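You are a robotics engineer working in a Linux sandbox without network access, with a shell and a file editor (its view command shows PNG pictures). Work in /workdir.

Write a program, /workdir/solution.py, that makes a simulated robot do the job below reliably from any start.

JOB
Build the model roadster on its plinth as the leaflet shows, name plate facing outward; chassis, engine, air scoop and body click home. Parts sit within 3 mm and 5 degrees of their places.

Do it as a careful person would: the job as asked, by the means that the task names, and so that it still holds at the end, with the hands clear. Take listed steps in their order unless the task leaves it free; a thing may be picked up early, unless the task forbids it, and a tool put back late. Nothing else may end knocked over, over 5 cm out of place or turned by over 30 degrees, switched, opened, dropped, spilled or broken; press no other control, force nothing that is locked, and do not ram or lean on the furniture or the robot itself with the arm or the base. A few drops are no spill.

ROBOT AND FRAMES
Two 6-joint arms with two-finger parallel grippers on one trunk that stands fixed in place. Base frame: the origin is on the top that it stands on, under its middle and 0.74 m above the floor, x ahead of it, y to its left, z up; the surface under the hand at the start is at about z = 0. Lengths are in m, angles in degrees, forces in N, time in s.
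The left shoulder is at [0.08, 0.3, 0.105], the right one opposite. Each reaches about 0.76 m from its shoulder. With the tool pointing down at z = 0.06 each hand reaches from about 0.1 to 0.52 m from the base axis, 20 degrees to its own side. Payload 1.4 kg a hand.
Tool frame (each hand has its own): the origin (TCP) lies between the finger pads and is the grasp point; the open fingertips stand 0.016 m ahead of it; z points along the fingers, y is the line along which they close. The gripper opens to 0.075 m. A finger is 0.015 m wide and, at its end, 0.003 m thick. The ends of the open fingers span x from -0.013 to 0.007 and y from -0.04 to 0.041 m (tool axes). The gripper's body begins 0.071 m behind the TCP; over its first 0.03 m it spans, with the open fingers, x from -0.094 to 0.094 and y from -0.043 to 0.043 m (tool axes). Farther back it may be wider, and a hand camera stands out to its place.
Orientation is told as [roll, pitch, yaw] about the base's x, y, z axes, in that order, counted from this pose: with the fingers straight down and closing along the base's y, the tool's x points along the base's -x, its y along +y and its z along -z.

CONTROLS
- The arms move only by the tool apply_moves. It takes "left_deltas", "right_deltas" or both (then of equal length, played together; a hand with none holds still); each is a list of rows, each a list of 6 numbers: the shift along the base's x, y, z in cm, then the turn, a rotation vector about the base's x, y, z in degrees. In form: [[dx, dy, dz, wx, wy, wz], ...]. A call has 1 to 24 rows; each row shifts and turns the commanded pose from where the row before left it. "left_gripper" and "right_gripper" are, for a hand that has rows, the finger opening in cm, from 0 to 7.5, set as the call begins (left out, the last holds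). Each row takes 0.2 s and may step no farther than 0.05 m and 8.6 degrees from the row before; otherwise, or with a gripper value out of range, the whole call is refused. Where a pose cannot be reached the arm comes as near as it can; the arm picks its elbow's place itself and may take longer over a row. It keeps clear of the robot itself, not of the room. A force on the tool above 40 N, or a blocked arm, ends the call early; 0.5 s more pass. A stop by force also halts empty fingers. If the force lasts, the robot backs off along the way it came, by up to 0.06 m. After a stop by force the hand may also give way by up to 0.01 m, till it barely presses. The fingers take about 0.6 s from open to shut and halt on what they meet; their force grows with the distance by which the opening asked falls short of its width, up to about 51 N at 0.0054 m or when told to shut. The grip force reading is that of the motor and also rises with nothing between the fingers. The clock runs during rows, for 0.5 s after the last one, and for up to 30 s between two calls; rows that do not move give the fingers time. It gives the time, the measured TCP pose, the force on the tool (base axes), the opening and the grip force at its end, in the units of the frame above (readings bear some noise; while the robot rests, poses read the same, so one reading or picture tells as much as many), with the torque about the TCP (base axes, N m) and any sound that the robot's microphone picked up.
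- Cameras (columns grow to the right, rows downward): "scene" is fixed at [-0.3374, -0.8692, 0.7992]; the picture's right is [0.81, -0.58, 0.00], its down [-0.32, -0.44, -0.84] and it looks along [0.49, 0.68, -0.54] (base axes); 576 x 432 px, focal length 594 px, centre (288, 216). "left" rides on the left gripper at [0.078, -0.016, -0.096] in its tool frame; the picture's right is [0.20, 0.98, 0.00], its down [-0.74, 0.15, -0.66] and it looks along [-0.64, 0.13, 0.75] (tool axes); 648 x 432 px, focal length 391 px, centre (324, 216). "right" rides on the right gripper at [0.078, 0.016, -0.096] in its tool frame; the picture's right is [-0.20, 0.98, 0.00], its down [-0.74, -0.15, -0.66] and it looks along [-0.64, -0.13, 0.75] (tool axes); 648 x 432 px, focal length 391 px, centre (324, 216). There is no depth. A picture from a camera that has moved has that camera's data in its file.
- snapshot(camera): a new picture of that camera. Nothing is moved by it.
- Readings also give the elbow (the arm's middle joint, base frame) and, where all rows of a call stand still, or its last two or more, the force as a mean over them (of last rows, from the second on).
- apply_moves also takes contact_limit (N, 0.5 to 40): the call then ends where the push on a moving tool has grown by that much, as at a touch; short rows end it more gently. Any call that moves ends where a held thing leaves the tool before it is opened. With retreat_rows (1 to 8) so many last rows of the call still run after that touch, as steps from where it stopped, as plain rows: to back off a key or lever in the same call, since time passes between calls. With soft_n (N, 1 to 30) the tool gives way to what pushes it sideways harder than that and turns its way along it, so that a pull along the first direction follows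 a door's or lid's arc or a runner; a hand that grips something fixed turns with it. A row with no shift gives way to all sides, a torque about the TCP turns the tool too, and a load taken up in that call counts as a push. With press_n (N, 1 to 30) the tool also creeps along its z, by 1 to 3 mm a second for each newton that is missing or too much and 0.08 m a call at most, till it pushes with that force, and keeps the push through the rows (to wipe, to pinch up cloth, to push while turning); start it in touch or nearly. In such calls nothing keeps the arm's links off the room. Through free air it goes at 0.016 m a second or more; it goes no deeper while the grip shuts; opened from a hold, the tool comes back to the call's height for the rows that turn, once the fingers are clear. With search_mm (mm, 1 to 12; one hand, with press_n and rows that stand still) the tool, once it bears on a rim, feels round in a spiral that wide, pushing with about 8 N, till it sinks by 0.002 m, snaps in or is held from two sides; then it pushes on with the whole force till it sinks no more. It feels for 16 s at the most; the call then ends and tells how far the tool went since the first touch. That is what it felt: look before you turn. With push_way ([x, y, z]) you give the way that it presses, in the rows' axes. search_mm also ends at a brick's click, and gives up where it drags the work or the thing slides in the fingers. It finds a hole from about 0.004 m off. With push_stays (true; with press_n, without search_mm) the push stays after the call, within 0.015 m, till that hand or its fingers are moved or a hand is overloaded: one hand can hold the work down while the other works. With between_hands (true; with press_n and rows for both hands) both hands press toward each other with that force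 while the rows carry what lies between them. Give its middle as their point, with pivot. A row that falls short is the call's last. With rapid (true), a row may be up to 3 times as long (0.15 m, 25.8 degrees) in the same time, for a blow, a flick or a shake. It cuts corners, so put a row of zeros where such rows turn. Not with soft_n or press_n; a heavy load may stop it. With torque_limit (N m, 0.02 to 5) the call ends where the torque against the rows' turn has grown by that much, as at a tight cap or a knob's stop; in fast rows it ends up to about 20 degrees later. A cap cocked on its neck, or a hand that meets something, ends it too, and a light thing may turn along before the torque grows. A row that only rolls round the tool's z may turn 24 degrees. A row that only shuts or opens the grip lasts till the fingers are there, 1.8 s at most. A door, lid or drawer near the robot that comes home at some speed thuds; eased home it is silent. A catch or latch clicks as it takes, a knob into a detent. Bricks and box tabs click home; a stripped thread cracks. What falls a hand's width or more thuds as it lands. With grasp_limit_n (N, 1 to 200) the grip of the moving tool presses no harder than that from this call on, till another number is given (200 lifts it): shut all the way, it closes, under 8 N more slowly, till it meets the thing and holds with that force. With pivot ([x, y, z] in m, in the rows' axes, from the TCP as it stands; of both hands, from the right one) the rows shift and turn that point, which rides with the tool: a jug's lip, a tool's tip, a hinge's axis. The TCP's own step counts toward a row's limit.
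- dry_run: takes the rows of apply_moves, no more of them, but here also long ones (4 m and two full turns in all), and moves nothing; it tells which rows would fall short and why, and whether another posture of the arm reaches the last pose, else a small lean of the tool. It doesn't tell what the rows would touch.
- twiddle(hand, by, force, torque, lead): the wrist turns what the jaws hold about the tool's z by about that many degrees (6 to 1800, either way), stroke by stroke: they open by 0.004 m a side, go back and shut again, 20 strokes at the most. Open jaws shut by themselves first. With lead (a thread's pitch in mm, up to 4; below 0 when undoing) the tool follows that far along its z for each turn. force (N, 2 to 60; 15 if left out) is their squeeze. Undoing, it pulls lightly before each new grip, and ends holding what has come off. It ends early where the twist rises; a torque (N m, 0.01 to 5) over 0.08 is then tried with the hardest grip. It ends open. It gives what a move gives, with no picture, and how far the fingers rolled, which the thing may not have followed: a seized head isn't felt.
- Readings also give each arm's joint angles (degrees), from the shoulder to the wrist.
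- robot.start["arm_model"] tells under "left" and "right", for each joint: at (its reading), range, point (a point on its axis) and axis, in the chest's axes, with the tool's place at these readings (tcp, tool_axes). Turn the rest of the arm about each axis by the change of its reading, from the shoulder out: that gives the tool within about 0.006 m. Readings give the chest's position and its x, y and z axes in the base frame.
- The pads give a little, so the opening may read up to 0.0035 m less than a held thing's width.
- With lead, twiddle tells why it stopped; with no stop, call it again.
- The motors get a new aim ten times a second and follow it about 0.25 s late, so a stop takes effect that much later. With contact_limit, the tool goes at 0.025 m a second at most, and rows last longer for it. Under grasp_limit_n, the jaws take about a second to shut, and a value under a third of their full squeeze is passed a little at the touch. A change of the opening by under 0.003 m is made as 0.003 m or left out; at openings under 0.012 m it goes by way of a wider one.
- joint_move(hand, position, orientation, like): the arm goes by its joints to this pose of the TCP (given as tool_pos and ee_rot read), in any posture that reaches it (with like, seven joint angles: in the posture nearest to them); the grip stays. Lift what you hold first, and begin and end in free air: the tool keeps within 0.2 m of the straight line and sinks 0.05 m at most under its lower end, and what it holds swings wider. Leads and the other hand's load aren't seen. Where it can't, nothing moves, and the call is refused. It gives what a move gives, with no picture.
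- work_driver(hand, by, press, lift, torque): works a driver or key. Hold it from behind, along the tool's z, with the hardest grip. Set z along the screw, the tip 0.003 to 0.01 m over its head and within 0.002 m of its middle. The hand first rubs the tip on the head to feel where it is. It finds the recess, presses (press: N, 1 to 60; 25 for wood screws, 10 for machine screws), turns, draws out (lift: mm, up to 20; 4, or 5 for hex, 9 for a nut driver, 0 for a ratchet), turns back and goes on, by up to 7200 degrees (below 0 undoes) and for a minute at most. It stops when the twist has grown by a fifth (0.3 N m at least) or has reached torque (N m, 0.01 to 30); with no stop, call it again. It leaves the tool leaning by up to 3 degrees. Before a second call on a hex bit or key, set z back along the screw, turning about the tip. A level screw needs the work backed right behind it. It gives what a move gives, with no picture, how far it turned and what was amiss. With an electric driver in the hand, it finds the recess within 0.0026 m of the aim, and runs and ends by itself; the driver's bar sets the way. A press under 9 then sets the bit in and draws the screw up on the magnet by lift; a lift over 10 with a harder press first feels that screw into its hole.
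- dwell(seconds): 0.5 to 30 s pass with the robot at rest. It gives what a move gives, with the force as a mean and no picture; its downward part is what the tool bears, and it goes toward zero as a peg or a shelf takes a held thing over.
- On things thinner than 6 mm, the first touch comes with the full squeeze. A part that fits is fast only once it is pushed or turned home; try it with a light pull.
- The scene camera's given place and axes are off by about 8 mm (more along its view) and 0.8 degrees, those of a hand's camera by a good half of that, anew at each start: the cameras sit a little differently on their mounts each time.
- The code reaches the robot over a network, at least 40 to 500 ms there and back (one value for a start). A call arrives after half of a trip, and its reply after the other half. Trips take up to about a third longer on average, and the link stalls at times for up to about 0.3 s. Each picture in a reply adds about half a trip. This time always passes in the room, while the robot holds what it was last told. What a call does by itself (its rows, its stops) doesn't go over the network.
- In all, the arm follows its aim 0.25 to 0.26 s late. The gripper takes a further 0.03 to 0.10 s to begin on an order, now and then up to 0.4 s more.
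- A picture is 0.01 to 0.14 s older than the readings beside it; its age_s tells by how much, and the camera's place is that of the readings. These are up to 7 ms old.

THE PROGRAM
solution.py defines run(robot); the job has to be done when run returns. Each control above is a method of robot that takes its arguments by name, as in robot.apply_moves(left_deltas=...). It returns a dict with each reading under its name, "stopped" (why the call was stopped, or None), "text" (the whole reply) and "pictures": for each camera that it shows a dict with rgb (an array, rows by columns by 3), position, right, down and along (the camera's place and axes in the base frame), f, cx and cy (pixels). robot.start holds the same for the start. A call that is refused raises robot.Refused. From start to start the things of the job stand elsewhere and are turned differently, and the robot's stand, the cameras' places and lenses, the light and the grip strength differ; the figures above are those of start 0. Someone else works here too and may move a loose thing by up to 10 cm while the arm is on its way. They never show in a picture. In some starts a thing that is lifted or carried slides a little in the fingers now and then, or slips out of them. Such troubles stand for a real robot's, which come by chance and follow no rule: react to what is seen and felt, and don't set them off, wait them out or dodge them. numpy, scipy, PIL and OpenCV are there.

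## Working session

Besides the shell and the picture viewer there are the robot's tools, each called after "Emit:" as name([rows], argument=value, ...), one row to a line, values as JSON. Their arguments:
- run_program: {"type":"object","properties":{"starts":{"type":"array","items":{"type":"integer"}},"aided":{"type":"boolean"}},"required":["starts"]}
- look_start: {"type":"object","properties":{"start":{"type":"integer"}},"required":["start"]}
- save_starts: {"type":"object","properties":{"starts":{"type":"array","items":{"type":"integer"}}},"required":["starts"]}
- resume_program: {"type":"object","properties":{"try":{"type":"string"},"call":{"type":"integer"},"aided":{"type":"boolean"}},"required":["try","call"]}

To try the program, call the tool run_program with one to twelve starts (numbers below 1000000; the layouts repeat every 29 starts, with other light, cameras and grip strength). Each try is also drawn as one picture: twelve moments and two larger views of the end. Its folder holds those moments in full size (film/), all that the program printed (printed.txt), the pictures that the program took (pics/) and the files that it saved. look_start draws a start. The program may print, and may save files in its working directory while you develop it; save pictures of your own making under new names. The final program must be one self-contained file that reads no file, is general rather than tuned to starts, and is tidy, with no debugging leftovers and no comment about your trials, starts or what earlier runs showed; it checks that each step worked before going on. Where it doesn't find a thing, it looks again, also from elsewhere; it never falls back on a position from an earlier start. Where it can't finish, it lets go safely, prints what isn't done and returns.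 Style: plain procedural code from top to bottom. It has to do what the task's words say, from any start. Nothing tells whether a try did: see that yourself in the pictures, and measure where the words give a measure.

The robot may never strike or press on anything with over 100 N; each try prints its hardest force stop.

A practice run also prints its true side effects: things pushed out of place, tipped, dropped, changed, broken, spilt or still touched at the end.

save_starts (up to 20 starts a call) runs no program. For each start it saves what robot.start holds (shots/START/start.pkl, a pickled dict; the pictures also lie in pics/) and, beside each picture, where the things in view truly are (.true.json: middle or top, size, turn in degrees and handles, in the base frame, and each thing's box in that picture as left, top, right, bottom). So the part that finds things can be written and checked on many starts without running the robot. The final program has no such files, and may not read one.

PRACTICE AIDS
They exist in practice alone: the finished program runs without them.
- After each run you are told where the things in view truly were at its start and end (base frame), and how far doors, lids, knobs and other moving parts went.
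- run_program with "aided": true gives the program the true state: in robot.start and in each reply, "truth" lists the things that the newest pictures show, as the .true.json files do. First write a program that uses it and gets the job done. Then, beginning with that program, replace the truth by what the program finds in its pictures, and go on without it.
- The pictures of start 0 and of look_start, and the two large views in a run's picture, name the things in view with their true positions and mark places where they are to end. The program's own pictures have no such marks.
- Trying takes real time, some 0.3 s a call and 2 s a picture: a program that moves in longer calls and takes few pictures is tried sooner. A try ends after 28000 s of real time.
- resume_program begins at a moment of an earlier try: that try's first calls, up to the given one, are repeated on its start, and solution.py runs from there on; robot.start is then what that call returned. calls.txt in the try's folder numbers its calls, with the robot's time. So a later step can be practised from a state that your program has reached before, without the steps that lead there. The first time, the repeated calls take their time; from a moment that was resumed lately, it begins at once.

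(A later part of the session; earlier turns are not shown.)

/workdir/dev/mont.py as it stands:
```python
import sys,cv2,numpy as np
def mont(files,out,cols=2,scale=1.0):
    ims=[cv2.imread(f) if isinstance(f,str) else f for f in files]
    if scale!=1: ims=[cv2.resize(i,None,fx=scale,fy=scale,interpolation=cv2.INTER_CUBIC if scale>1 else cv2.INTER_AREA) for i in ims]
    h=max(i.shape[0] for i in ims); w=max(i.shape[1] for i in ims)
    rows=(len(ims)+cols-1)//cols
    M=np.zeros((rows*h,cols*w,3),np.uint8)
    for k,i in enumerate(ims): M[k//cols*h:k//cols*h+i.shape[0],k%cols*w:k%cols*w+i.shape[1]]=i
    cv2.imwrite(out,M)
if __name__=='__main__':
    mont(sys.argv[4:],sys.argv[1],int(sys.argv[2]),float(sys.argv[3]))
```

View /tmp/m.png

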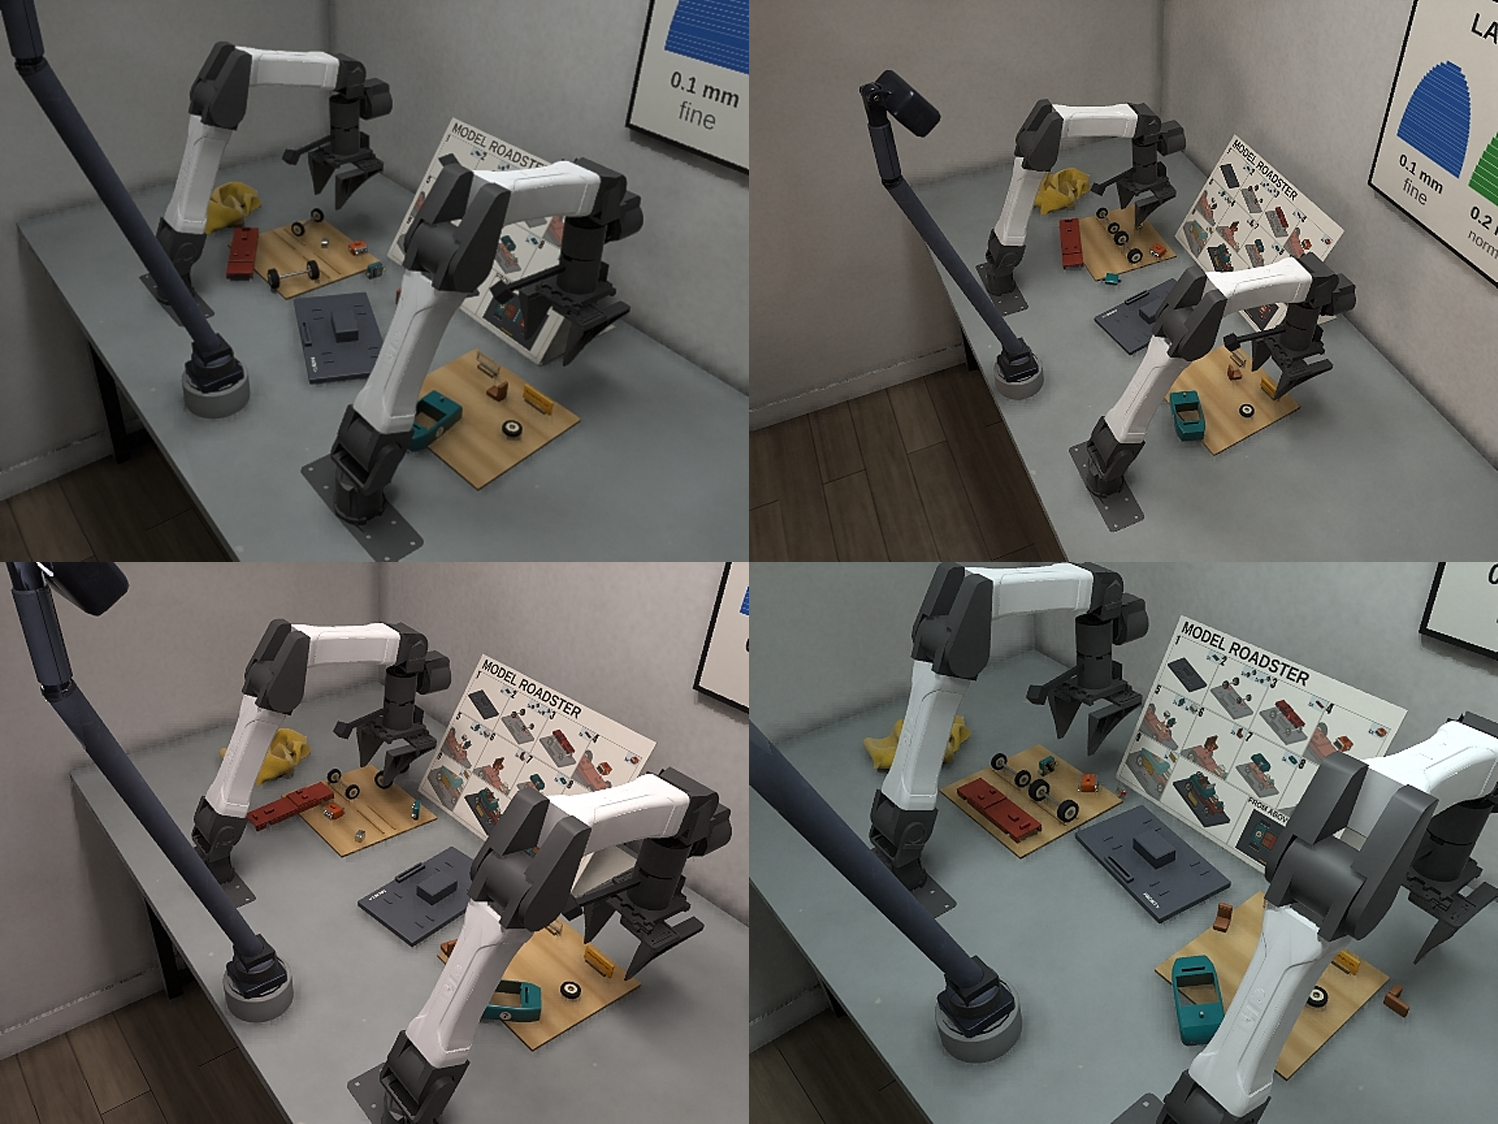

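```bash
cd /workdir; cat > dev/base.py <<'E'
import numpy as np, time, os, pickle
from scipy.spatial.transform import Rotation as Rot
R0=np.diag([-1.,1,-1])
def rot_of(rpy): return Rot.from_euler('xyz',rpy,degrees=True).as_matrix()@R0
def rpy_of(R): return Rot.from_matrix(R@R0).as_euler('xyz',degrees=True)
class Arm: pass
def init(robot):
    global CMD,LAST
    LAST=robot.start
    CMD={h:(np.array(LAST[h+'_tool_pos']),rot_of(LAST[h+'_ee_rot'])) for h in('left','right')}
def go(robot,h,p,R,step=0.04,ang=8,grip=None,**kw):
    global LAST
    p=np.array(p,float)
    p0,Ra=CMD[h]
    w=Rot.from_matrix(R@Ra.T).as_rotvec(degrees=True); d=p-p0
    n=max(1,int(np.ceil(max(np.linalg.norm(d)/step,np.linalg.norm(w)/ang))))
    rows=[list(d/n*100)+list(w/n)]*n
    while rows:
        a={h+'_deltas':rows[:24]}; rows=rows[24:]
        if grip is not None: a[h+'_gripper']=grip
        t=time.time()
        LAST=robot.apply_moves(**a,**kw)
    CMD[h]=(p,R)
    print(h,'cmd',p.round(4),rpy_of(R).round(1),'got',LAST[h+'_tool_pos'],LAST[h+'_ee_rot'],LAST['stopped'],list(LAST.get('pictures',{})),'t',round(time.time()-t,2))
    return LAST
E
cat > dev/e1.py <<'E'
def run(robot):
    init(robot)
    print(os.getcwd(),os.listdir('.'),os.path.exists('/workdir/dev'),os.cpu_count())
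    print([m for m in dir(robot)])
    r=go(robot,'left',[0.36,0.28,0.22],rot_of([0,-30,0]))
    print(r['text']); print(r.keys())
    for z,x in ((0.24,0.45),(0.16,0.42),(0.09,0.40)):
        for y in (0.22,0.12,0.02,-0.06):
            r=go(robot,'left',[x,y,z],rot_of([0,-32,-5]))
            if 'left' not in r.get('pictures',{}): robot.snapshot(camera='left')
        go(robot,'left',[x-0.04,0.1,z],rot_of([0,-32,-5]))
    print(robot.dry_run(left_deltas=[[0,0,10,0,40,0]]))
E
cat dev/base.py dev/e1.py > solution.py
```

```text
(no output)
```

Emit:
run_program(starts=[22], aided=true)

```text
start 22: the program ran to its end; ended at 24 s after 29 calls; force stops 0; side effects: none; picture: runs/004_start22/film.png
truly, at the start (base frame, m): model plinth middle [0.366, 0.079, 0.019], turned -98.0 degrees; thin-tyred axle middle [0.336, 0.404, 0.022], turned 0.0 degrees; fat-tyred axle middle [0.334, 0.28, 0.025], turned 0.0 degrees; model radiator middle [0.392, 0.372, 0.021], turned -87.0 degrees; bucket seat middle [0.345, -0.088, 0.022], turned -154.0 degrees; bucket seat middle [0.413, -0.33, 0.01], turned 0.0 degrees; spare wheel middle [0.335, -0.255, 0.015], turned -90.0 degrees; model windscreen middle [0.408, -0.135, 0.02], turned 180.0 degrees; name plate middle [0.408, -0.24, 0.019], turned -90.0 degrees; model chassis middle [0.26, 0.336, 0.019], turned -90.0 degrees; model engine middle [0.42, 0.29, 0.017], turned 45.0 degrees; air scoop middle [0.446, 0.233, 0.012], turned -116.0 degrees; roadster body middle [0.218, -0.159, 0.023], turned 52.0 degrees; chassis parts board middle [0.33, 0.34, 0.005], turned -90.0 degrees; coach parts board middle [0.33, -0.19, 0.008], turned -90.0 degrees; roadster leaflet middle [0.57, 0.07, 0.133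], turned -90.0 degrees
truly, at the end (base frame, m): model plinth middle [0.366, 0.079, 0.019], turned -98.0 degrees; thin-tyred axle middle [0.336, 0.404, 0.022], turned 0.0 degrees; fat-tyred axle middle [0.334, 0.28, 0.025], turned 0.0 degrees; model radiator middle [0.392, 0.372, 0.021], turned -87.0 degrees; bucket seat middle [0.345, -0.088, 0.022], turned -154.0 degrees; bucket seat middle [0.413, -0.33, 0.01], turned 0.0 degrees; spare wheel middle [0.335, -0.255, 0.015], turned -90.0 degrees; model windscreen middle [0.408, -0.135, 0.02], turned 180.0 degrees; name plate middle [0.408, -0.24, 0.019], turned -90.0 degrees; model chassis middle [0.26, 0.336, 0.019], turned -90.0 degrees; model engine middle [0.42, 0.29, 0.017], turned 45.0 degrees; air scoop middle [0.446, 0.233, 0.012], turned -116.0 degrees; roadster body middle [0.218, -0.159, 0.023], turned 52.0 degrees; chassis parts board middle [0.33, 0.34, 0.005], turned -90.0 degrees; coach parts board middle [0.33, -0.19, 0.008], turned -90.0 degrees; roadster leaflet middle [0.57, 0.07, 0.133], turned -90.0 degrees
); short by 0.02 m and 8.0 degrees; no clear posture reaches the last pose from here; it does with the tool turned by [-1.0, -15.0, 1.0] degrees about the base axes)', 'truth': [{'name': 'model plinth', 'centre': [0.366, 0.079, 0.019], 'size': [0.23, 0.135, 0.038], 'yaw': -98.0, 'tilt': 0, 'foot_top_z': [0.0, 0.038]}, {'name': 'thin-tyred axle', 'centre': [0.336, 0.404, 0.022], 'size': [0.032, 0.081, 0.032], 'yaw': 0.0, 'tilt': 3, 'foot_top_z': [0.005, 0.039]}, {'name': 'fat-tyred axle', 'centre': [0.334, 0.28, 0.025], 'size': [0.038, 0.093, 0.038], 'yaw': 0.0, 'tilt': 2, 'foot_top_z': [0.005, 0.045]}, {'name': 'model radiator', 'centre': [0.392, 0.372, 0.021], 'size': [0.012, 0.047, 0.03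], 'yaw': -87.0, 'tilt': 0, 'foot_top_z': [0.006, 0.036]}, {'name': 'bucket seat', 'centre': [0.345, -0.088, 0.022], 'size': [0.027, 0.02, 0.032], 'yaw': -154.0, 'tilt': 0, 'foot_top_z': [0.006, 0.038]}, {'name': 'bucket seat', 'centre': [0.413, -0.33, 0.01], 'size': [0.027, 0.02, 0.032], 'yaw': 0.0, 'tilt': 90, 'foot_top_z': [0.0, 0.02]}, {'name': 'spare wheel', 'centre': [0.335, -0.255, 0.015], 'size': [0.03, 0.03, 0.009], 'yaw': -90.0, 'tilt': 0, 'foot_top_z': [0.01, 0.019]}, {'name': 'model windscreen', 'centre': [0.408, -0.135, 0.02], 'size': [0.004, 0.048, 0.028], 'yaw': 180.0, 'tilt': 0, 'foot_top_z': [0.006, 0.034]}, {'name': 'name plate', 'centre': [0.408, -0.24, 0.019], 'size': [0.054, 0.004, 0.026], 'yaw': -90.0, 'tilt': 0, 'foot_top_z': [0.006, 0.032]}, {'name': 'model chassis', 'centre': [0.26, 0.336, 0.019], 'size': [0.176, 0.05, 0.025], 'yaw': -90.0, 'tilt': 0, 'foot_top_z': [0.006, 0.031]}, {'name': 'model engine', 'centre': [0.42, 0.29, 0.017], 'size': [0.035, 0.036, 0.022], 'yaw': 45.0, 'tilt': 0, 'foot_top_z': [0.006, 0.028]}, {'name': 'air scoop', 'centre': [0.446, 0.233, 0.012], 'size': [0.022, 0.014, 0.015], 'yaw': -116.0, 'tilt': 25, 'foot_top_z': [0.0, 0.023]}, {'name': 'roadster body', 'centre': [0.218, -0.159, 0.023], 'size': [0.112, 0.058, 0.034], 'yaw': 52.0, 'tilt': 7, 'foot_top_z': [-0.001, 0.046]}, {'name': 'chassis parts board', 'centre': [0.33, 0.34, 0.005], 'size': [0.24, 0.22, 0.009], 'yaw': -90.0, 'tilt': 0, 'foot_top_z': [0.0, 0.009]}, {'name': 'coach parts board', 'centre': [0.33, -0.19, 0.008], 'size': [0.22, 0.22, 0.016], 'yaw': -90.0, 'tilt': 0, 'foot_top_z': [0.0, 0.016]}, {'name': 'roadster leaflet', 'centre': [0.57, 0.07, 0.133], 'size': [0.42, 0.193, 0.265], 'yaw': -90.0, 'tilt': 0, 'foot_top_z': [0.0, 0.265]}], 'pictures': {}}
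```

```bash
cd /workdir; ls -R runs/004_start22 | head -80; cut -c1-400 runs/004_start22/printed.txt; cat runs/004_start22/calls.txt | cut -c1-200 | head
```

```text
runs/004_start22:
calls.txt
film
film.png
pics
printed.txt
solution.py

runs/004_start22/film:
00_0s.png
01_0s.png
02_6s.png
03_6s.png
04_11s.png
05_11s.png
06_17s.png
07_17s.png
08_23s.png
09_23s.png
10_24s.png
11_24s.png

runs/004_start22/pics:
000_left.json
000_left.png
000_right.json
000_right.png
000_scene.json
000_scene.png
003_left.json
003_left.png
005_left.json
005_left.png
008_left.json
008_left.png
010_left.json
010_left.png
013_left.json
013_left.png
016_left.json
016_left.png
018_left.json
018_left.png
020_left.json
020_left.png
024_left.json
024_left.png
026_left.json
026_left.png
028_left.json
028_left.png
030_left.json
030_left.png
/workdir/runs/004_start22 ['.link', 'solution.py', 'printed.txt', 'pics'] True 2
['Refused', '__class__', '__delattr__', '__dict__', '__dir__', '__doc__', '__eq__', '__firstlineno__', '__format__', '__ge__', '__getattr__', '__getattribute__', '__getstate__', '__gt__', '__hash__', '__init__', '__init_subclass__', '__le__', '__lt__', '__module__', '__ne__', '__new__', '__reduce__', '__reduce_ex__', '__repr__', '__setattr__', '__sizeof__', '__static_attributes__', '__str__', '__s
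left cmd [0.36 0.28 0.22] [  0. -30.   0.] got [0.3602, 0.2792, 0.2209] [0.0, -29.6, 0.0] None [] t 0.77
clock: 1.5
left_tool_pos: [0.3602, 0.2792, 0.2209]
left_ee_rot: [0.0, -29.6, 0.0]
left_wrist_force: [3.2, 0.5, 2.7]
left_moment: [0.02, 0.1, -0.09]
left_opening: 0.0749
left_grasp_force: 0.0
left_joint angles: [4.6, -8.0, 0.0, 92.1, 66.4, 92.2, 4.0]
left_elbow: [0.0432, 0.301, 0.3661]
right_tool_pos: [0.398, -0.2961, 0.1193]
right_ee_rot: [0.4, 1.9, 0.0]
right_wrist_force: [0.7, -0.1, 0.2]
right_moment: [0.0, -0.04, 0.01]
right_opening: 0.0749
right_grasp_force: 0.0
right_joint angles: [0.4, 26.6, 0.0, 73.3, 82.0, 89.5, 0.4]
right_elbow: [0.1981, -0.2991, 0.3409]
left joints allow a turn about the tool's z of: [130.0, -120.0]
chest position: [0.0001, 0.0, 0.1051]
chest axes: [[1.0, 0.0, 0.0], [0.0, 1.0, 0.0], [0.0, 0.0, 1.0]]
dict_keys(['stopped', 'text', 'clock', 'left_tool_pos', 'left_ee_rot', 'left_wrist_force', 'left_moment', 'left_opening', 'left_grasp_force', 'left_joint angles', 'left_elbow', 'right_tool_pos', 'right_ee_rot', 'right_wrist_force', 'right_moment', 'right_opening', 'right_grasp_force', 'right_joint angles', 'right_elbow', "left joints allow a turn about the tool's z of", 'chest position', 'chest ax
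left cmd [0.45 0.22 0.24] [  0. -32.  -5.] got [0.4505, 0.2205, 0.2407] [-0.1, -32.6, -5.1] None [] t 0.53
left cmd [0.45 0.12 0.24] [  0. -32.  -5.] got [0.4496, 0.1208, 0.2408] [-0.2, -32.5, -5.2] None [] t 0.57
left cmd [0.45 0.02 0.24] [  0. -32.  -5.] got [0.456, 0.0468, 0.2406] [-1.0, -33.5, -4.7] None [] t 0.58
left cmd [ 0.45 -0.06  0.24] [  0. -32.  -5.] got [0.4599, 0.0336, 0.2455] [-2.7, -35.6, -3.8] None [] t 0.44
left cmd [0.41 0.1  0.24] [  0. -32.  -5.] got [0.408, 0.204, 0.2356] [0.0, -32.1, -5.1] None [] t 0.79
left cmd [0.42 0.22 0.16] [  0. -32.  -5.] got [0.4159, 0.3221, 0.1597] [-0.1, -32.5, -5.0] None [] t 0.67
left cmd [0.42 0.12 0.16] [  0. -32.  -5.] got [0.4144, 0.2234, 0.1584] [-0.3, -32.3, -5.2] None [] t 0.59
left cmd [0.42 0.02 0.16] [  0. -32.  -5.] got [0.4172, 0.1232, 0.1604] [-0.5, -32.7, -5.2] None [] t 0.76
left cmd [ 0.42 -0.06  0.16] [  0. -32.  -5.] got [0.4176, 0.0417, 0.1592] [-0.6, -32.8, -5.1] None [] t 0.59
left cmd [0.38 0.1  0.16] [  0. -32.  -5.] got [0.3776, 0.2006, 0.1604] [0.0, -32.2, -5.1] None [] t 0.71
left cmd [0.4  0.22 0.09] [  0. -32.  -5.] got [0.3983, 0.3228, 0.0895] [-0.1, -32.6, -5.1] None [] t 0.61
left cmd [0.4  0.12 0.09] [  0. -32.  -5.] got [0.3962, 0.2208, 0.0898] [-0.4, -32.6, -5.2] None [] t 0.57
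left cmd [0.4  0.02 0.09] [  0. -32.  -5.] got [0.3972, 0.1215, 0.089] [-0.6, -32.8, -5.1] None [] t 0.62
left cmd [ 0.4  -0.06  0.09] [  0. -32.  -5.] got [0.3958, 0.0412, 0.0889] [-0.5, -32.6, -5.1] None [] t 0.51
left cmd [0.36 0.1  0.09] [  0. -32.  -5.] got [0.3561, 0.2028, 0.0883] [0.0, -32.2, -5.2] None [] t 0.71
{'stopped': None, 'text': 'left hand would fall short: row 1 (row 1: joint 4 at its end (1 is at the shoulder); short by 0.02 m and 8.0 degrees; no clear posture reaches the last pose from here; it does with the tool turned by [-1.0, -15.0, 1.0] degrees about the base axes)', 'left hand would fall short': 'row 1 (row 1: joint 4 at its end (1 is at the shoulder); short by 0.02 m and 8.0 degrees; no
1 1.5 s apply_moves
2 2.7 s apply_moves
3 2.9 s snapshot
4 4.2 s apply_moves
5 4.3 s snapshot
6 5.6 s apply_moves
7 5.8 s snapshot
8 6.7 s apply_moves
9 6.8 s snapshot
10 8.5 s apply_moves
```

View /workdir/runs/004_start22/film.png

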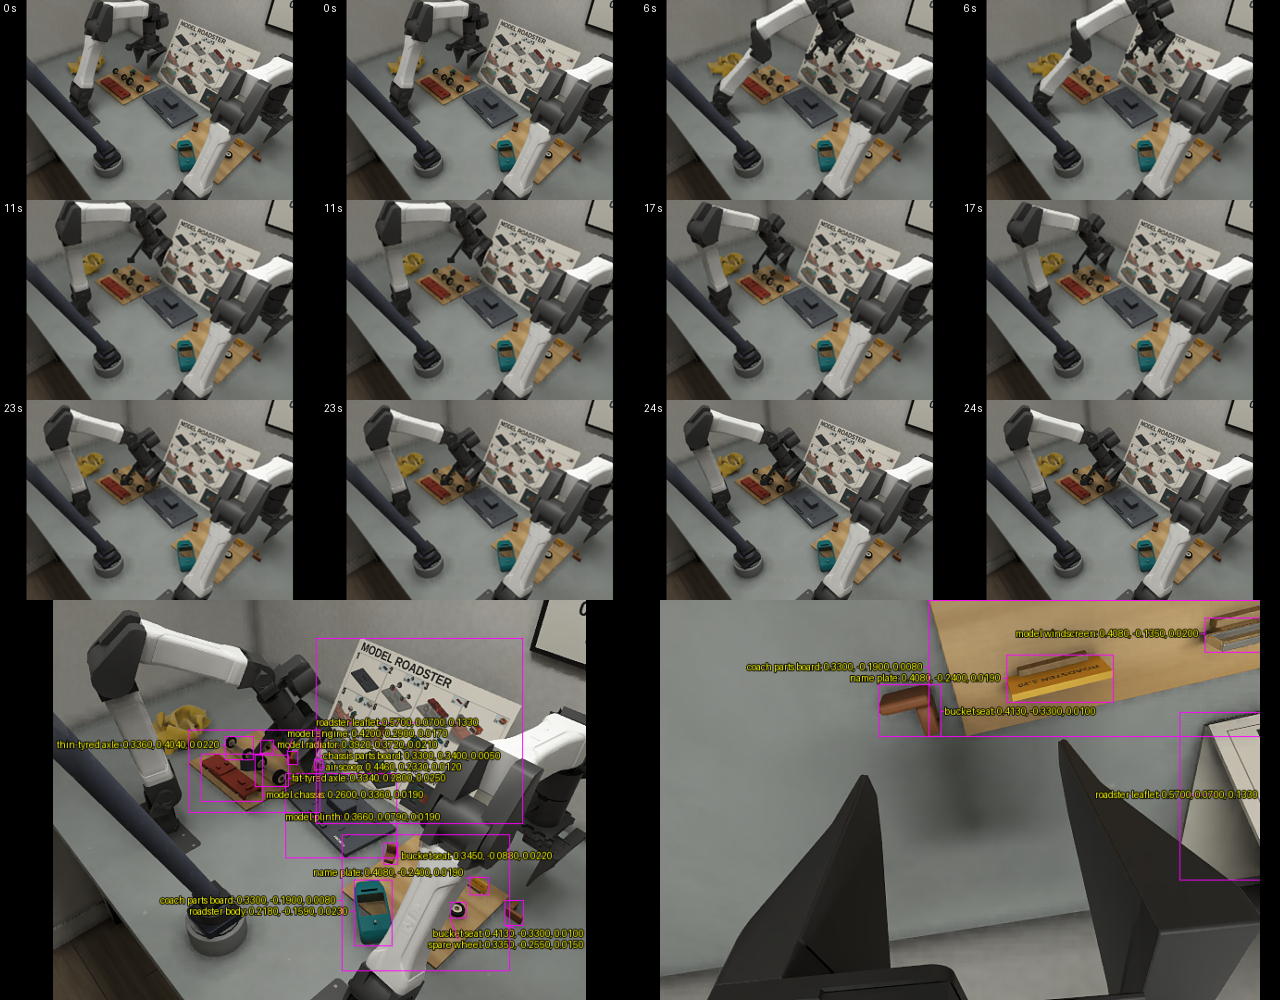

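```bash
cd /workdir; python3 -c "
import sys; sys.path.insert(0,'dev')
from mont import *
import glob
f=sorted(glob.glob('runs/004_start22/pics/0*_left.png'))[1:]
mont([cv2.rotate(cv2.imread(x),cv2.ROTATE_180) for x in f],'/tmp/m.png',3,1.0)
"
```

```text
(no output)
```

View /tmp/m.png

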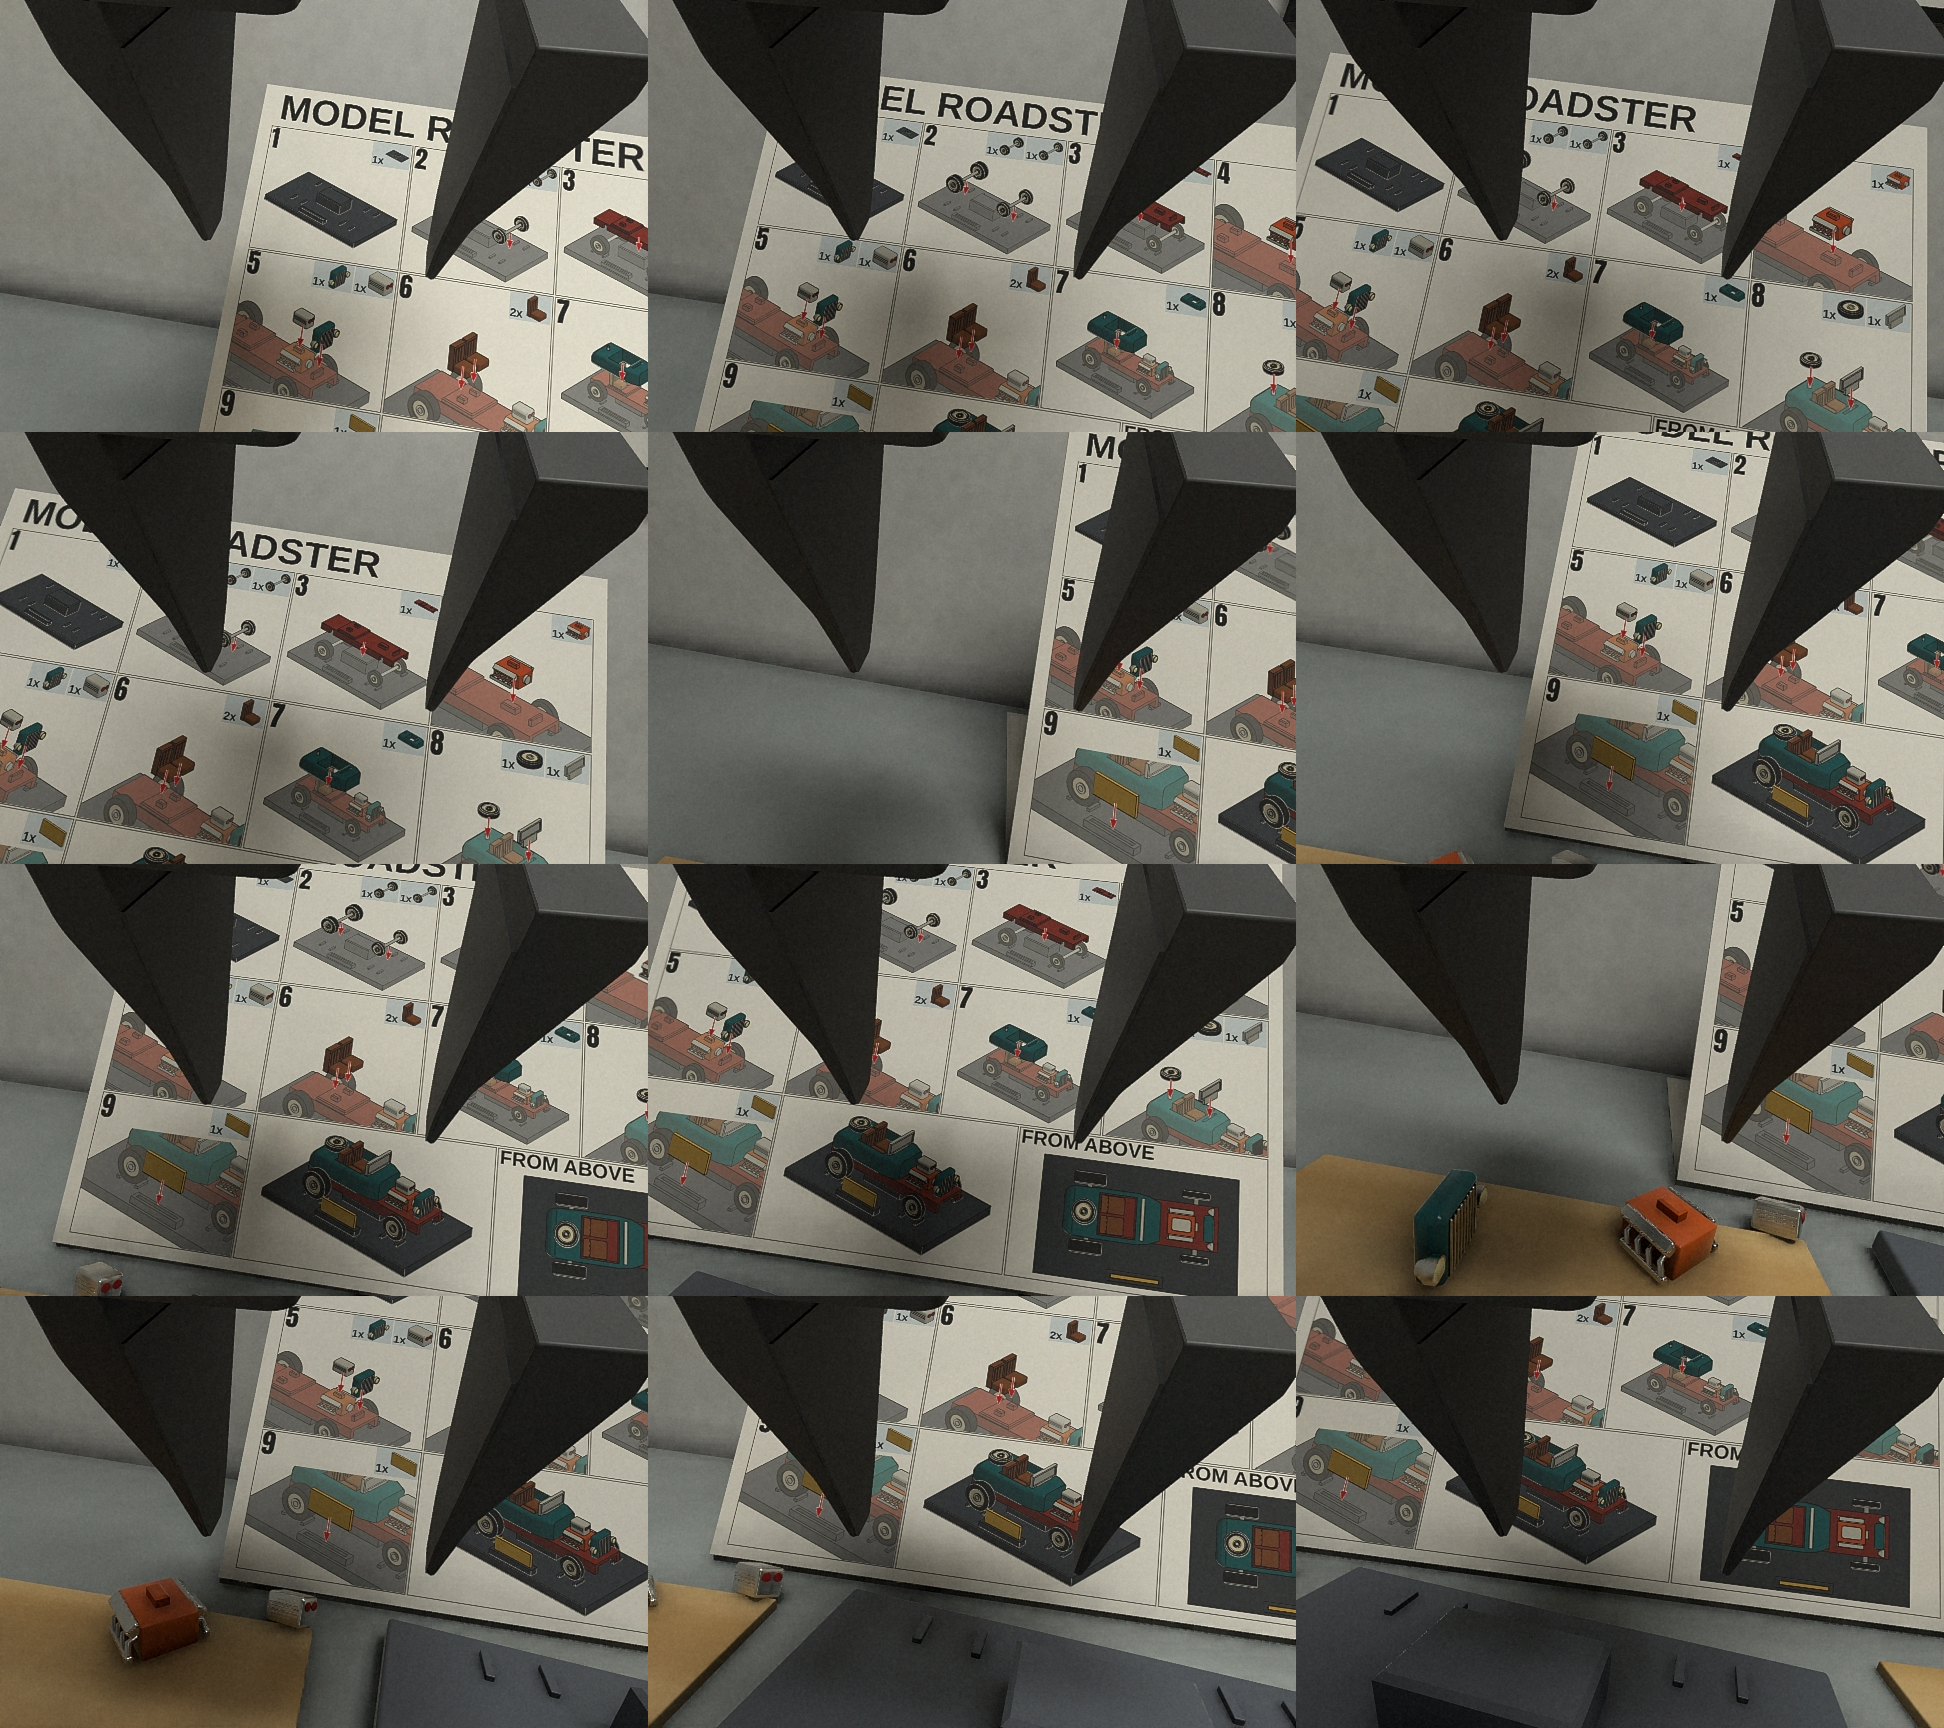

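```bash
cd /workdir; cat > dev/kin0.py <<'E'
import pickle,numpy as np
from scipy.spatial.transform import Rotation as Rot
np.set_printoptions(precision=4,suppress=True,linewidth=200)
for s in (0,1,5):
  d=pickle.load(open(f'shots/{s}/start.pkl','rb'))
  for h in('left','right'):
    m=d['arm_model'][h]
    P=np.array(m['point'])+[0,0,0.105];A=np.array(m['axis']);q=np.array(m['at']);tcp=np.array(m['tcp'])+[0,0,0.105];T=np.array(m['tool_axes']).T
    zero=np.array([0,0,0,90,90,90,0.])
    for j in range(7):
        if j==2: continue
        R=Rot.from_rotvec(A[j]/np.linalg.norm(A[j])*np.radians(zero[j]-q[j])).as_matrix()
        P[j+1:]=(P[j+1:]-P[j])@R.T+P[j];A[j+1:]=A[j+1:]@R.T;tcp=R@(tcp-P[j])+P[j];T=R@T
    print(s,h);print(np.c_[P,A]);print(tcp,T.T.ravel())
E
python3 dev/kin0.py
```

```text
0 left
[[ 0.06    0.3     0.0641  0.      0.     -1.    ]
 [ 0.08    0.2999  0.105   0.0001  1.      0.    ]
 [ 0.08    0.2999  0.105   0.      0.      0.    ]
 [ 0.08    0.2999  0.369   0.0001  1.      0.    ]
 [ 0.325   0.3     0.4291  0.0001  1.      0.    ]
 [ 0.3645  0.3     0.355   1.     -0.0001 -0.0001]
 [ 0.3249  0.3     0.3198  0.      0.      1.    ]]
[0.281  0.3    0.1888] [-1. -0.  0. -0.  1.  0. -0. -0. -1.]
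0 right
[[ 0.06   -0.3     0.0641  0.      0.      1.    ]
 [ 0.08   -0.3     0.105   0.0001  1.      0.    ]
 [ 0.08   -0.3     0.105   0.      0.      0.    ]
 [ 0.0799 -0.3     0.369   0.0001  1.      0.    ]
 [ 0.325  -0.2999  0.4291  0.0001  1.     -0.    ]
 [ 0.3645 -0.3     0.355  -1.      0.0001 -0.0002]
 [ 0.325  -0.3     0.3198  0.0001 -0.0001 -1.    ]]
[ 0.281  -0.3     0.1888] [-1.      0.     -0.0001  0.      1.     -0.0001  0.0001 -0.0001 -1.    ]
1 left
[[ 0.06    0.3     0.0641  0.      0.     -1.    ]
 [ 0.08    0.2999  0.105   0.      1.      0.    ]
 [ 0.08    0.2999  0.105   0.      0.      0.    ]
 [ 0.08    0.3     0.369   0.      1.      0.    ]
 [ 0.325   0.3     0.429   0.      1.     -0.    ]
 [ 0.3645  0.3     0.355   1.     -0.     -0.    ]
 [ 0.325   0.3     0.3197 -0.      0.0001  1.    ]]
[0.281  0.3    0.1887] [-1.      0.     -0.     -0.      1.     -0.0001  0.     -0.0001 -1.    ]
1 right
[[ 0.06   -0.3     0.0641  0.      0.      1.    ]
 [ 0.08   -0.2999  0.105   0.0001  1.      0.    ]
 [ 0.08   -0.2999  0.105   0.      0.      0.    ]
 [ 0.08   -0.3     0.369   0.0001  1.      0.    ]
 [ 0.325  -0.3     0.429   0.0001  1.      0.    ]
 [ 0.3645 -0.3     0.3551 -1.      0.0001 -0.    ]
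 [ 0.325  -0.3001  0.3198  0.0001 -0.     -1.    ]]
[ 0.2809 -0.3     0.1888] [-1.      0.0001 -0.0001  0.0001  1.     -0.      0.0001 -0.     -1.    ]
5 left
[[ 0.06    0.3     0.0641  0.      0.     -1.    ]
 [ 0.08    0.3     0.105  -0.      1.      0.    ]
 [ 0.08    0.3     0.105   0.      0.      0.    ]
 [ 0.08    0.3     0.3691 -0.      1.      0.    ]
 [ 0.3249  0.3     0.4291 -0.      1.      0.    ]
 [ 0.3645  0.3     0.355   1.      0.      0.0001]
 [ 0.3249  0.3     0.3198 -0.0001 -0.      1.    ]]
[0.281  0.3    0.1887] [-1.     -0.0001 -0.0001 -0.0001  1.      0.      0.0001  0.     -1.    ]
5 right
[[ 0.06   -0.3     0.0641  0.      0.      1.    ]
 [ 0.08   -0.3     0.105   0.      1.      0.    ]
 [ 0.08   -0.3     0.105   0.      0.      0.    ]
 [ 0.08   -0.3     0.369   0.      1.      0.    ]
 [ 0.325  -0.3     0.429   0.      1.      0.    ]
 [ 0.3645 -0.3     0.3551 -1.      0.      0.    ]
 [ 0.3249 -0.3     0.3198 -0.      0.     -1.    ]]
[ 0.281  -0.3     0.1888] [-1.      0.0001  0.      0.0001  1.      0.     -0.      0.     -1.    ]
```

```bash
cd /workdir; cat > dev/base.py <<'E'
import numpy as np, time, os, pickle, cv2
from scipy.spatial.transform import Rotation as Rot
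np.set_printoptions(precision=4,suppress=True,linewidth=200)
R0=np.diag([-1.,1,-1])
def rot_of(rpy): return Rot.from_euler('xyz',rpy,degrees=True).as_matrix()@R0
def rpy_of(R): return Rot.from_matrix(R@R0).as_euler('xyz',degrees=True)
def Rx(a): c,s=np.cos(a),np.sin(a); return np.array([[1,0,0],[0,c,-s],[0,s,c]])
def Ry(a): c,s=np.cos(a),np.sin(a); return np.array([[c,0,s],[0,1,0],[-s,0,c]])
def Rz(a): c,s=np.cos(a),np.sin(a); return np.array([[c,-s,0],[s,c,0],[0,0,1]])
D=np.pi/180
def pose(R,p): T=np.eye(4);T[:3,:3]=R;T[:3,3]=p;return T
SIDE={'left':1,'right':-1}
LO=np.radians([-148,-88,-88,-178,-88,-118]);HI=np.radians([148,118,85,-2,88,118])
def joints(r,h):
    q=r[h+'_joint angles'];s=SIDE[h]
    return np.radians([-s*q[0],q[1],q[3]-90,q[4]-90,s*(q[5]-90),s*q[6]])
def fk(h,a):
    R=Rz(a[0]);p=np.array([.06,.3*SIDE[h],.105])+R@[.02,0,0]
    R=R@Ry(a[1]);p=p+R@[0,0,.264]
    R=R@Ry(a[2]);p=p+R@[.245,0,.06]
    R=R@Ry(a[3]);p=p+R@[0,0,-.074]
    R=R@Rx(a[4])@Rz(a[5])@R0
    return pose(R,p+R@[.044,0,.1663])
def ik(h,T):
    R=T[:3,:3];W=T[:3,3]-R@[.044,0,.1663]-[.06,.3*SIDE[h],.105]
    a0=np.arctan2(W[1],W[0]);M=Rz(-a0)@R@R0
    a4=np.arcsin(np.clip(-M[1,2],-1,1));pit=np.arctan2(M[0,2],M[2,2]);a5=np.arctan2(M[1,0],M[1,1])
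    x=np.hypot(W[0],W[1])-.02+.074*np.sin(pit);z=W[2]+.074*np.cos(pit)
    l1,l2=.264,np.hypot(.245,.06);c=(x*x+z*z-l1*l1-l2*l2)/(2*l1*l2)
    if abs(c)>1: return None
    e=np.arccos(c);a1=np.arctan2(x,z)-np.arctan2(l2*np.sin(e),l1+l2*np.cos(e));a2=e-np.arctan2(.245,.06)
    return np.array([a0,a1,a2,pit-a1-a2,a4,a5])
def reach(h,T,m=2):
    a=ik(h,T)
    return a is not None and (a>LO+m*D).all() and (a<HI-m*D).all() and a[2]>-62*D
def init(robot):
    global CMD,LAST,RB,SH
    RB=robot;LAST=robot.start;SH=[]
    CMD={h:meas(h) for h in('left','right')}
def meas(h,r=None):
    r=r or LAST
    return pose(rot_of(r[h+'_ee_rot']),r[h+'_tool_pos'])
def delta(A,B): return np.r_[(B[:3,3]-A[:3,3])*100,Rot.from_matrix(B[:3,:3]@A[:3,:3].T).as_rotvec(degrees=True)]
def send(h,path,grip=None,**kw):
    global LAST
    rows=[];A=CMD[h]
    for B in path: rows.append([float(v) for v in delta(A,B)]);A=B
    while rows:
        a={h+'_deltas':rows[:24]}; rows=rows[24:]
        if grip is not None: a[h+'_gripper']=grip
        LAST=RB.apply_moves(**a,**kw)
        if LAST['stopped']: print('STOPPED',LAST['stopped']);CMD[h]=meas(h);return LAST
    CMD[h]=path[-1]
    return LAST
def line(A,B,step=.04,ang=8):
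    d=delta(A,B);n=max(1,int(np.ceil(max(np.linalg.norm(d[:3])/100/step,np.linalg.norm(d[3:])/ang))))
    return [pose(Rot.from_rotvec(d[3:]*k/n,degrees=True).as_matrix()@A[:3,:3],A[:3,3]+d[:3]/100*k/n) for k in range(1,n+1)]
def jline(h,A,B,zmin=None):
    a,b=ik(h,A),ik(h,B);n=1
    while True:
        P=[fk(h,a+(b-a)*k/n) for k in range(n+1)]
        if all(np.linalg.norm(d[:3])<4.5 and np.linalg.norm(d[3:])<8.3 for d in [delta(x,y) for x,y in zip(P,P[1:])]): return P[1:]
        n+=1
def go(h,T,step=.04,ang=8,grip=None,**kw): return send(h,line(CMD[h],T,step,ang),grip,**kw)
def snap(c,tag=''):
    global LAST
    r=RB.snapshot(camera=c);LAST=r
    d={k:v for k,v in r.items() if k not in('text',)};d['cam']=c;d['tag']=tag
    pickle.dump(d,open('snap%03d.pkl'%len(SH),'wb'));SH.append(1)
    return r
E
cat > dev/e2.py <<'E'
def run(robot):
    init(robot)
    h='left'
    print(fk(h,joints(LAST,h)),meas(h),ik(h,meas(h))/D,joints(LAST,h)/D)
    T=pose(rot_of([0,-10,-20]),[0.33,0.12,0.10])
    def rep(t):
        print(t,'err mm/deg',(delta(CMD[h],meas(h))*[10,10,10,1,1,1]).round(2),'jerr',((ik(h,meas(h))-ik(h,CMD[h]))/D).round(2),'pos',LAST[h+'_tool_pos'],'F',LAST[h+'_wrist_force'],LAST['clock'])
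    go(h,T);rep('big')
    global LAST_
    for k in range(3):
        globals()['LAST']=robot.dwell(seconds=1);rep('dwell')
    for k in range(2):
        send(h,[T]*3);rep('zero')
    for ax in range(3):
        for s in (1,1,1,1,1,-1,-1,-1,-1,-1,-1,5,-5,3,-3):
            T=T.copy();T[ax,3]+=s*.001
            go(h,T);rep('ax%d %d'%(ax,s))
    for k in range(4):
        U=T.copy();U[2,3]+=.02
        go(h,U);rep('up');go(h,T,step=.004);rep('down')
E
cat dev/base.py dev/e2.py > solution.py
```

```text
(no output)
```

Emit:
run_program(starts=[22])

```text
start 22: the program ran to its end; ended at 58 s after 59 calls; force stops 0; side effects: none; picture: runs/005_start22/film.png
truly, at the start (base frame, m): model plinth middle [0.366, 0.079, 0.019], turned -98.0 degrees; thin-tyred axle middle [0.336, 0.404, 0.022], turned 0.0 degrees; fat-tyred axle middle [0.334, 0.28, 0.025], turned 0.0 degrees; model radiator middle [0.392, 0.372, 0.021], turned -87.0 degrees; bucket seat middle [0.345, -0.088, 0.022], turned -154.0 degrees; bucket seat middle [0.413, -0.33, 0.01], turned 0.0 degrees; spare wheel middle [0.335, -0.255, 0.015], turned -90.0 degrees; model windscreen middle [0.408, -0.135, 0.02], turned 180.0 degrees; name plate middle [0.408, -0.24, 0.019], turned -90.0 degrees; model chassis middle [0.26, 0.336, 0.019], turned -90.0 degrees; model engine middle [0.42, 0.29, 0.017], turned 45.0 degrees; air scoop middle [0.446, 0.233, 0.012], turned -116.0 degrees; roadster body middle [0.218, -0.159, 0.023], turned 52.0 degrees; chassis parts board middle [0.33, 0.34, 0.005], turned -90.0 degrees; coach parts board middle [0.33, -0.19, 0.008], turned -90.0 degrees; roadster leaflet middle [0.57, 0.07, 0.133], turned -90.0 degrees
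truly, at the end (base frame, m): model plinth middle [0.366, 0.079, 0.019], turned -98.0 degrees; thin-tyred axle middle [0.336, 0.404, 0.022], turned 0.0 degrees; fat-tyred axle middle [0.334, 0.28, 0.025], turned 0.0 degrees; model radiator middle [0.392, 0.372, 0.021], turned -87.0 degrees; bucket seat middle [0.345, -0.088, 0.022], turned -154.0 degrees; bucket seat middle [0.413, -0.33, 0.01], turned 0.0 degrees; spare wheel middle [0.335, -0.255, 0.015], turned -90.0 degrees; model windscreen middle [0.408, -0.135, 0.02], turned 180.0 degrees; name plate middle [0.408, -0.24, 0.019], turned -90.0 degrees; model chassis middle [0.26, 0.336, 0.019], turned -90.0 degrees; model engine middle [0.42, 0.29, 0.017], turned 45.0 degrees; air scoop middle [0.446, 0.233, 0.012], turned -116.0 degrees; roadster body middle [0.218, -0.159, 0.023], turned 52.0 degrees; coach parts board middle [0.33, -0.19, 0.008], turned -90.0 degrees; chassis parts board middle [0.33, 0.34, 0.005], turned -90.0 degrees; roadster leaflet middle [0.57, 0.07, 0.133], turned -90.0 degrees
-0.07] jerr [ 0.18 -0.04 -0.51  0.26 -0.37 -0.18] pos [0.33, 0.1184, 0.1055] F [-0.5, 1.6, 0.9] 40.1
ax2 -1 err mm/deg [ 0.7   0.    2.8  -0.4   0.04 -0.07] jerr [ 0.24 -0.09 -0.53  0.42 -0.41 -0.25] pos [0.3297, 0.119, 0.1048] F [0.4, -0.6, 0.0] 40.9
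ax2 -1 err mm/deg [ 0.5  -0.3   2.5  -0.37  0.13 -0.07] jerr [ 0.2   0.01 -0.57  0.47 -0.42 -0.2 ] pos [0.3295, 0.1187, 0.1035] F [0.3, 0.9, 1.2] 41.8
ax2 -1 err mm/deg [ 0.   -0.3   2.6  -0.37  0.13 -0.07] jerr [ 0.15 -0.09 -0.48  0.47 -0.41 -0.15] pos [0.329, 0.1187, 0.1026] F [2.7, -0.9, 3.1] 42.6
ax2 -1 err mm/deg [-0.2   0.    2.2  -0.24  0.2  -0.05] jerr [ 0.14 -0.05 -0.44  0.51 -0.34 -0.13] pos [0.3288, 0.119, 0.1012] F [0.4, 0.0, 1.0] 43.5
ax2 5 err mm/deg [ 0.7   0.6  -0.5  -0.34  0.23  0.03] jerr [ 0.36  0.07  0.04 -0.11 -0.46 -0.25] pos [0.3297, 0.1196, 0.1035] F [-0.1, 0.3, -1.8] 44.3
ax2 -5 err mm/deg [ 0.2  -0.7   2.   -0.37  0.13 -0.07] jerr [ 0.11  0.   -0.45  0.36 -0.41 -0.11] pos [0.3292, 0.1183, 0.101] F [-0.2, -0.4, 0.2] 45.1
ax2 3 err mm/deg [ 0.1  -0.3  -0.6  -0.37  0.13 -0.07] jerr [ 0.16 -0.02  0.17 -0.24 -0.42 -0.16] pos [0.3291, 0.1187, 0.1014] F [0.1, 1.0, -0.5] 46.0
ax2 -3 err mm/deg [-0.4   0.1   0.4  -0.21  0.29 -0.05] jerr [ 0.14  0.03 -0.12  0.21 -0.36 -0.14] pos [0.3286, 0.1191, 0.0994] F [0.6, 0.8, 0.7] 46.8
up err mm/deg [-0.1  -0.1  -1.6  -0.21  0.29 -0.15] jerr [ 0.14  0.11  0.23 -0.23 -0.38 -0.23] pos [0.3289, 0.1189, 0.1174] F [0.4, 0.3, -1.5] 47.7
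down err mm/deg [-1.3   0.    1.2  -0.18  0.38 -0.05] jerr [ 0.06 -0.05 -0.21  0.48 -0.37 -0.05] pos [0.3277, 0.119, 0.1002] F [0.8, -0.8, 0.7] 49.5
up err mm/deg [-1.4  -0.4  -2.3  -0.14  0.48 -0.15] jerr [-0.    0.1   0.41 -0.19 -0.4  -0.08] pos [0.3276, 0.1186, 0.1167] F [-0.2, 1.4, -2.5] 50.4
down err mm/deg [-1.2  -0.6   1.3  -0.21  0.29 -0.05] jerr [-0.03 -0.05 -0.23  0.41 -0.33  0.03] pos [0.3278, 0.1184, 0.1003] F [-0.7, 0.2, 1.1] 52.2
up err mm/deg [-1.3  -0.4  -2.   -0.14  0.48 -0.05] jerr [ 0.01  0.11  0.32 -0.12 -0.39  0.  ] pos [0.3277, 0.1186, 0.117] F [-2.0, 0.6, -1.2] 53.0
down err mm/deg [-0.1   0.    2.6  -0.34  0.23  0.13] jerr [ 0.2  -0.06 -0.52  0.58 -0.41 -0.  ] pos [0.3289, 0.119, 0.1016] F [1.8, -1.1, 0.9] 54.9
up err mm/deg [-1.1   0.3  -1.9  -0.14  0.48  0.05] jerr [ 0.13  0.06  0.36 -0.11 -0.39 -0.02] pos [0.3279, 0.1193, 0.1171] F [-0.8, 2.0, -2.4] 55.7
down err mm/deg [-0.8  -1.    2.6  -0.21  0.29 -0.05] jerr [-0.05  0.05 -0.65  0.73 -0.33  0.05] pos [0.3282, 0.118, 0.1016] F [0.5, 0.3, 0.1] 57.5
```

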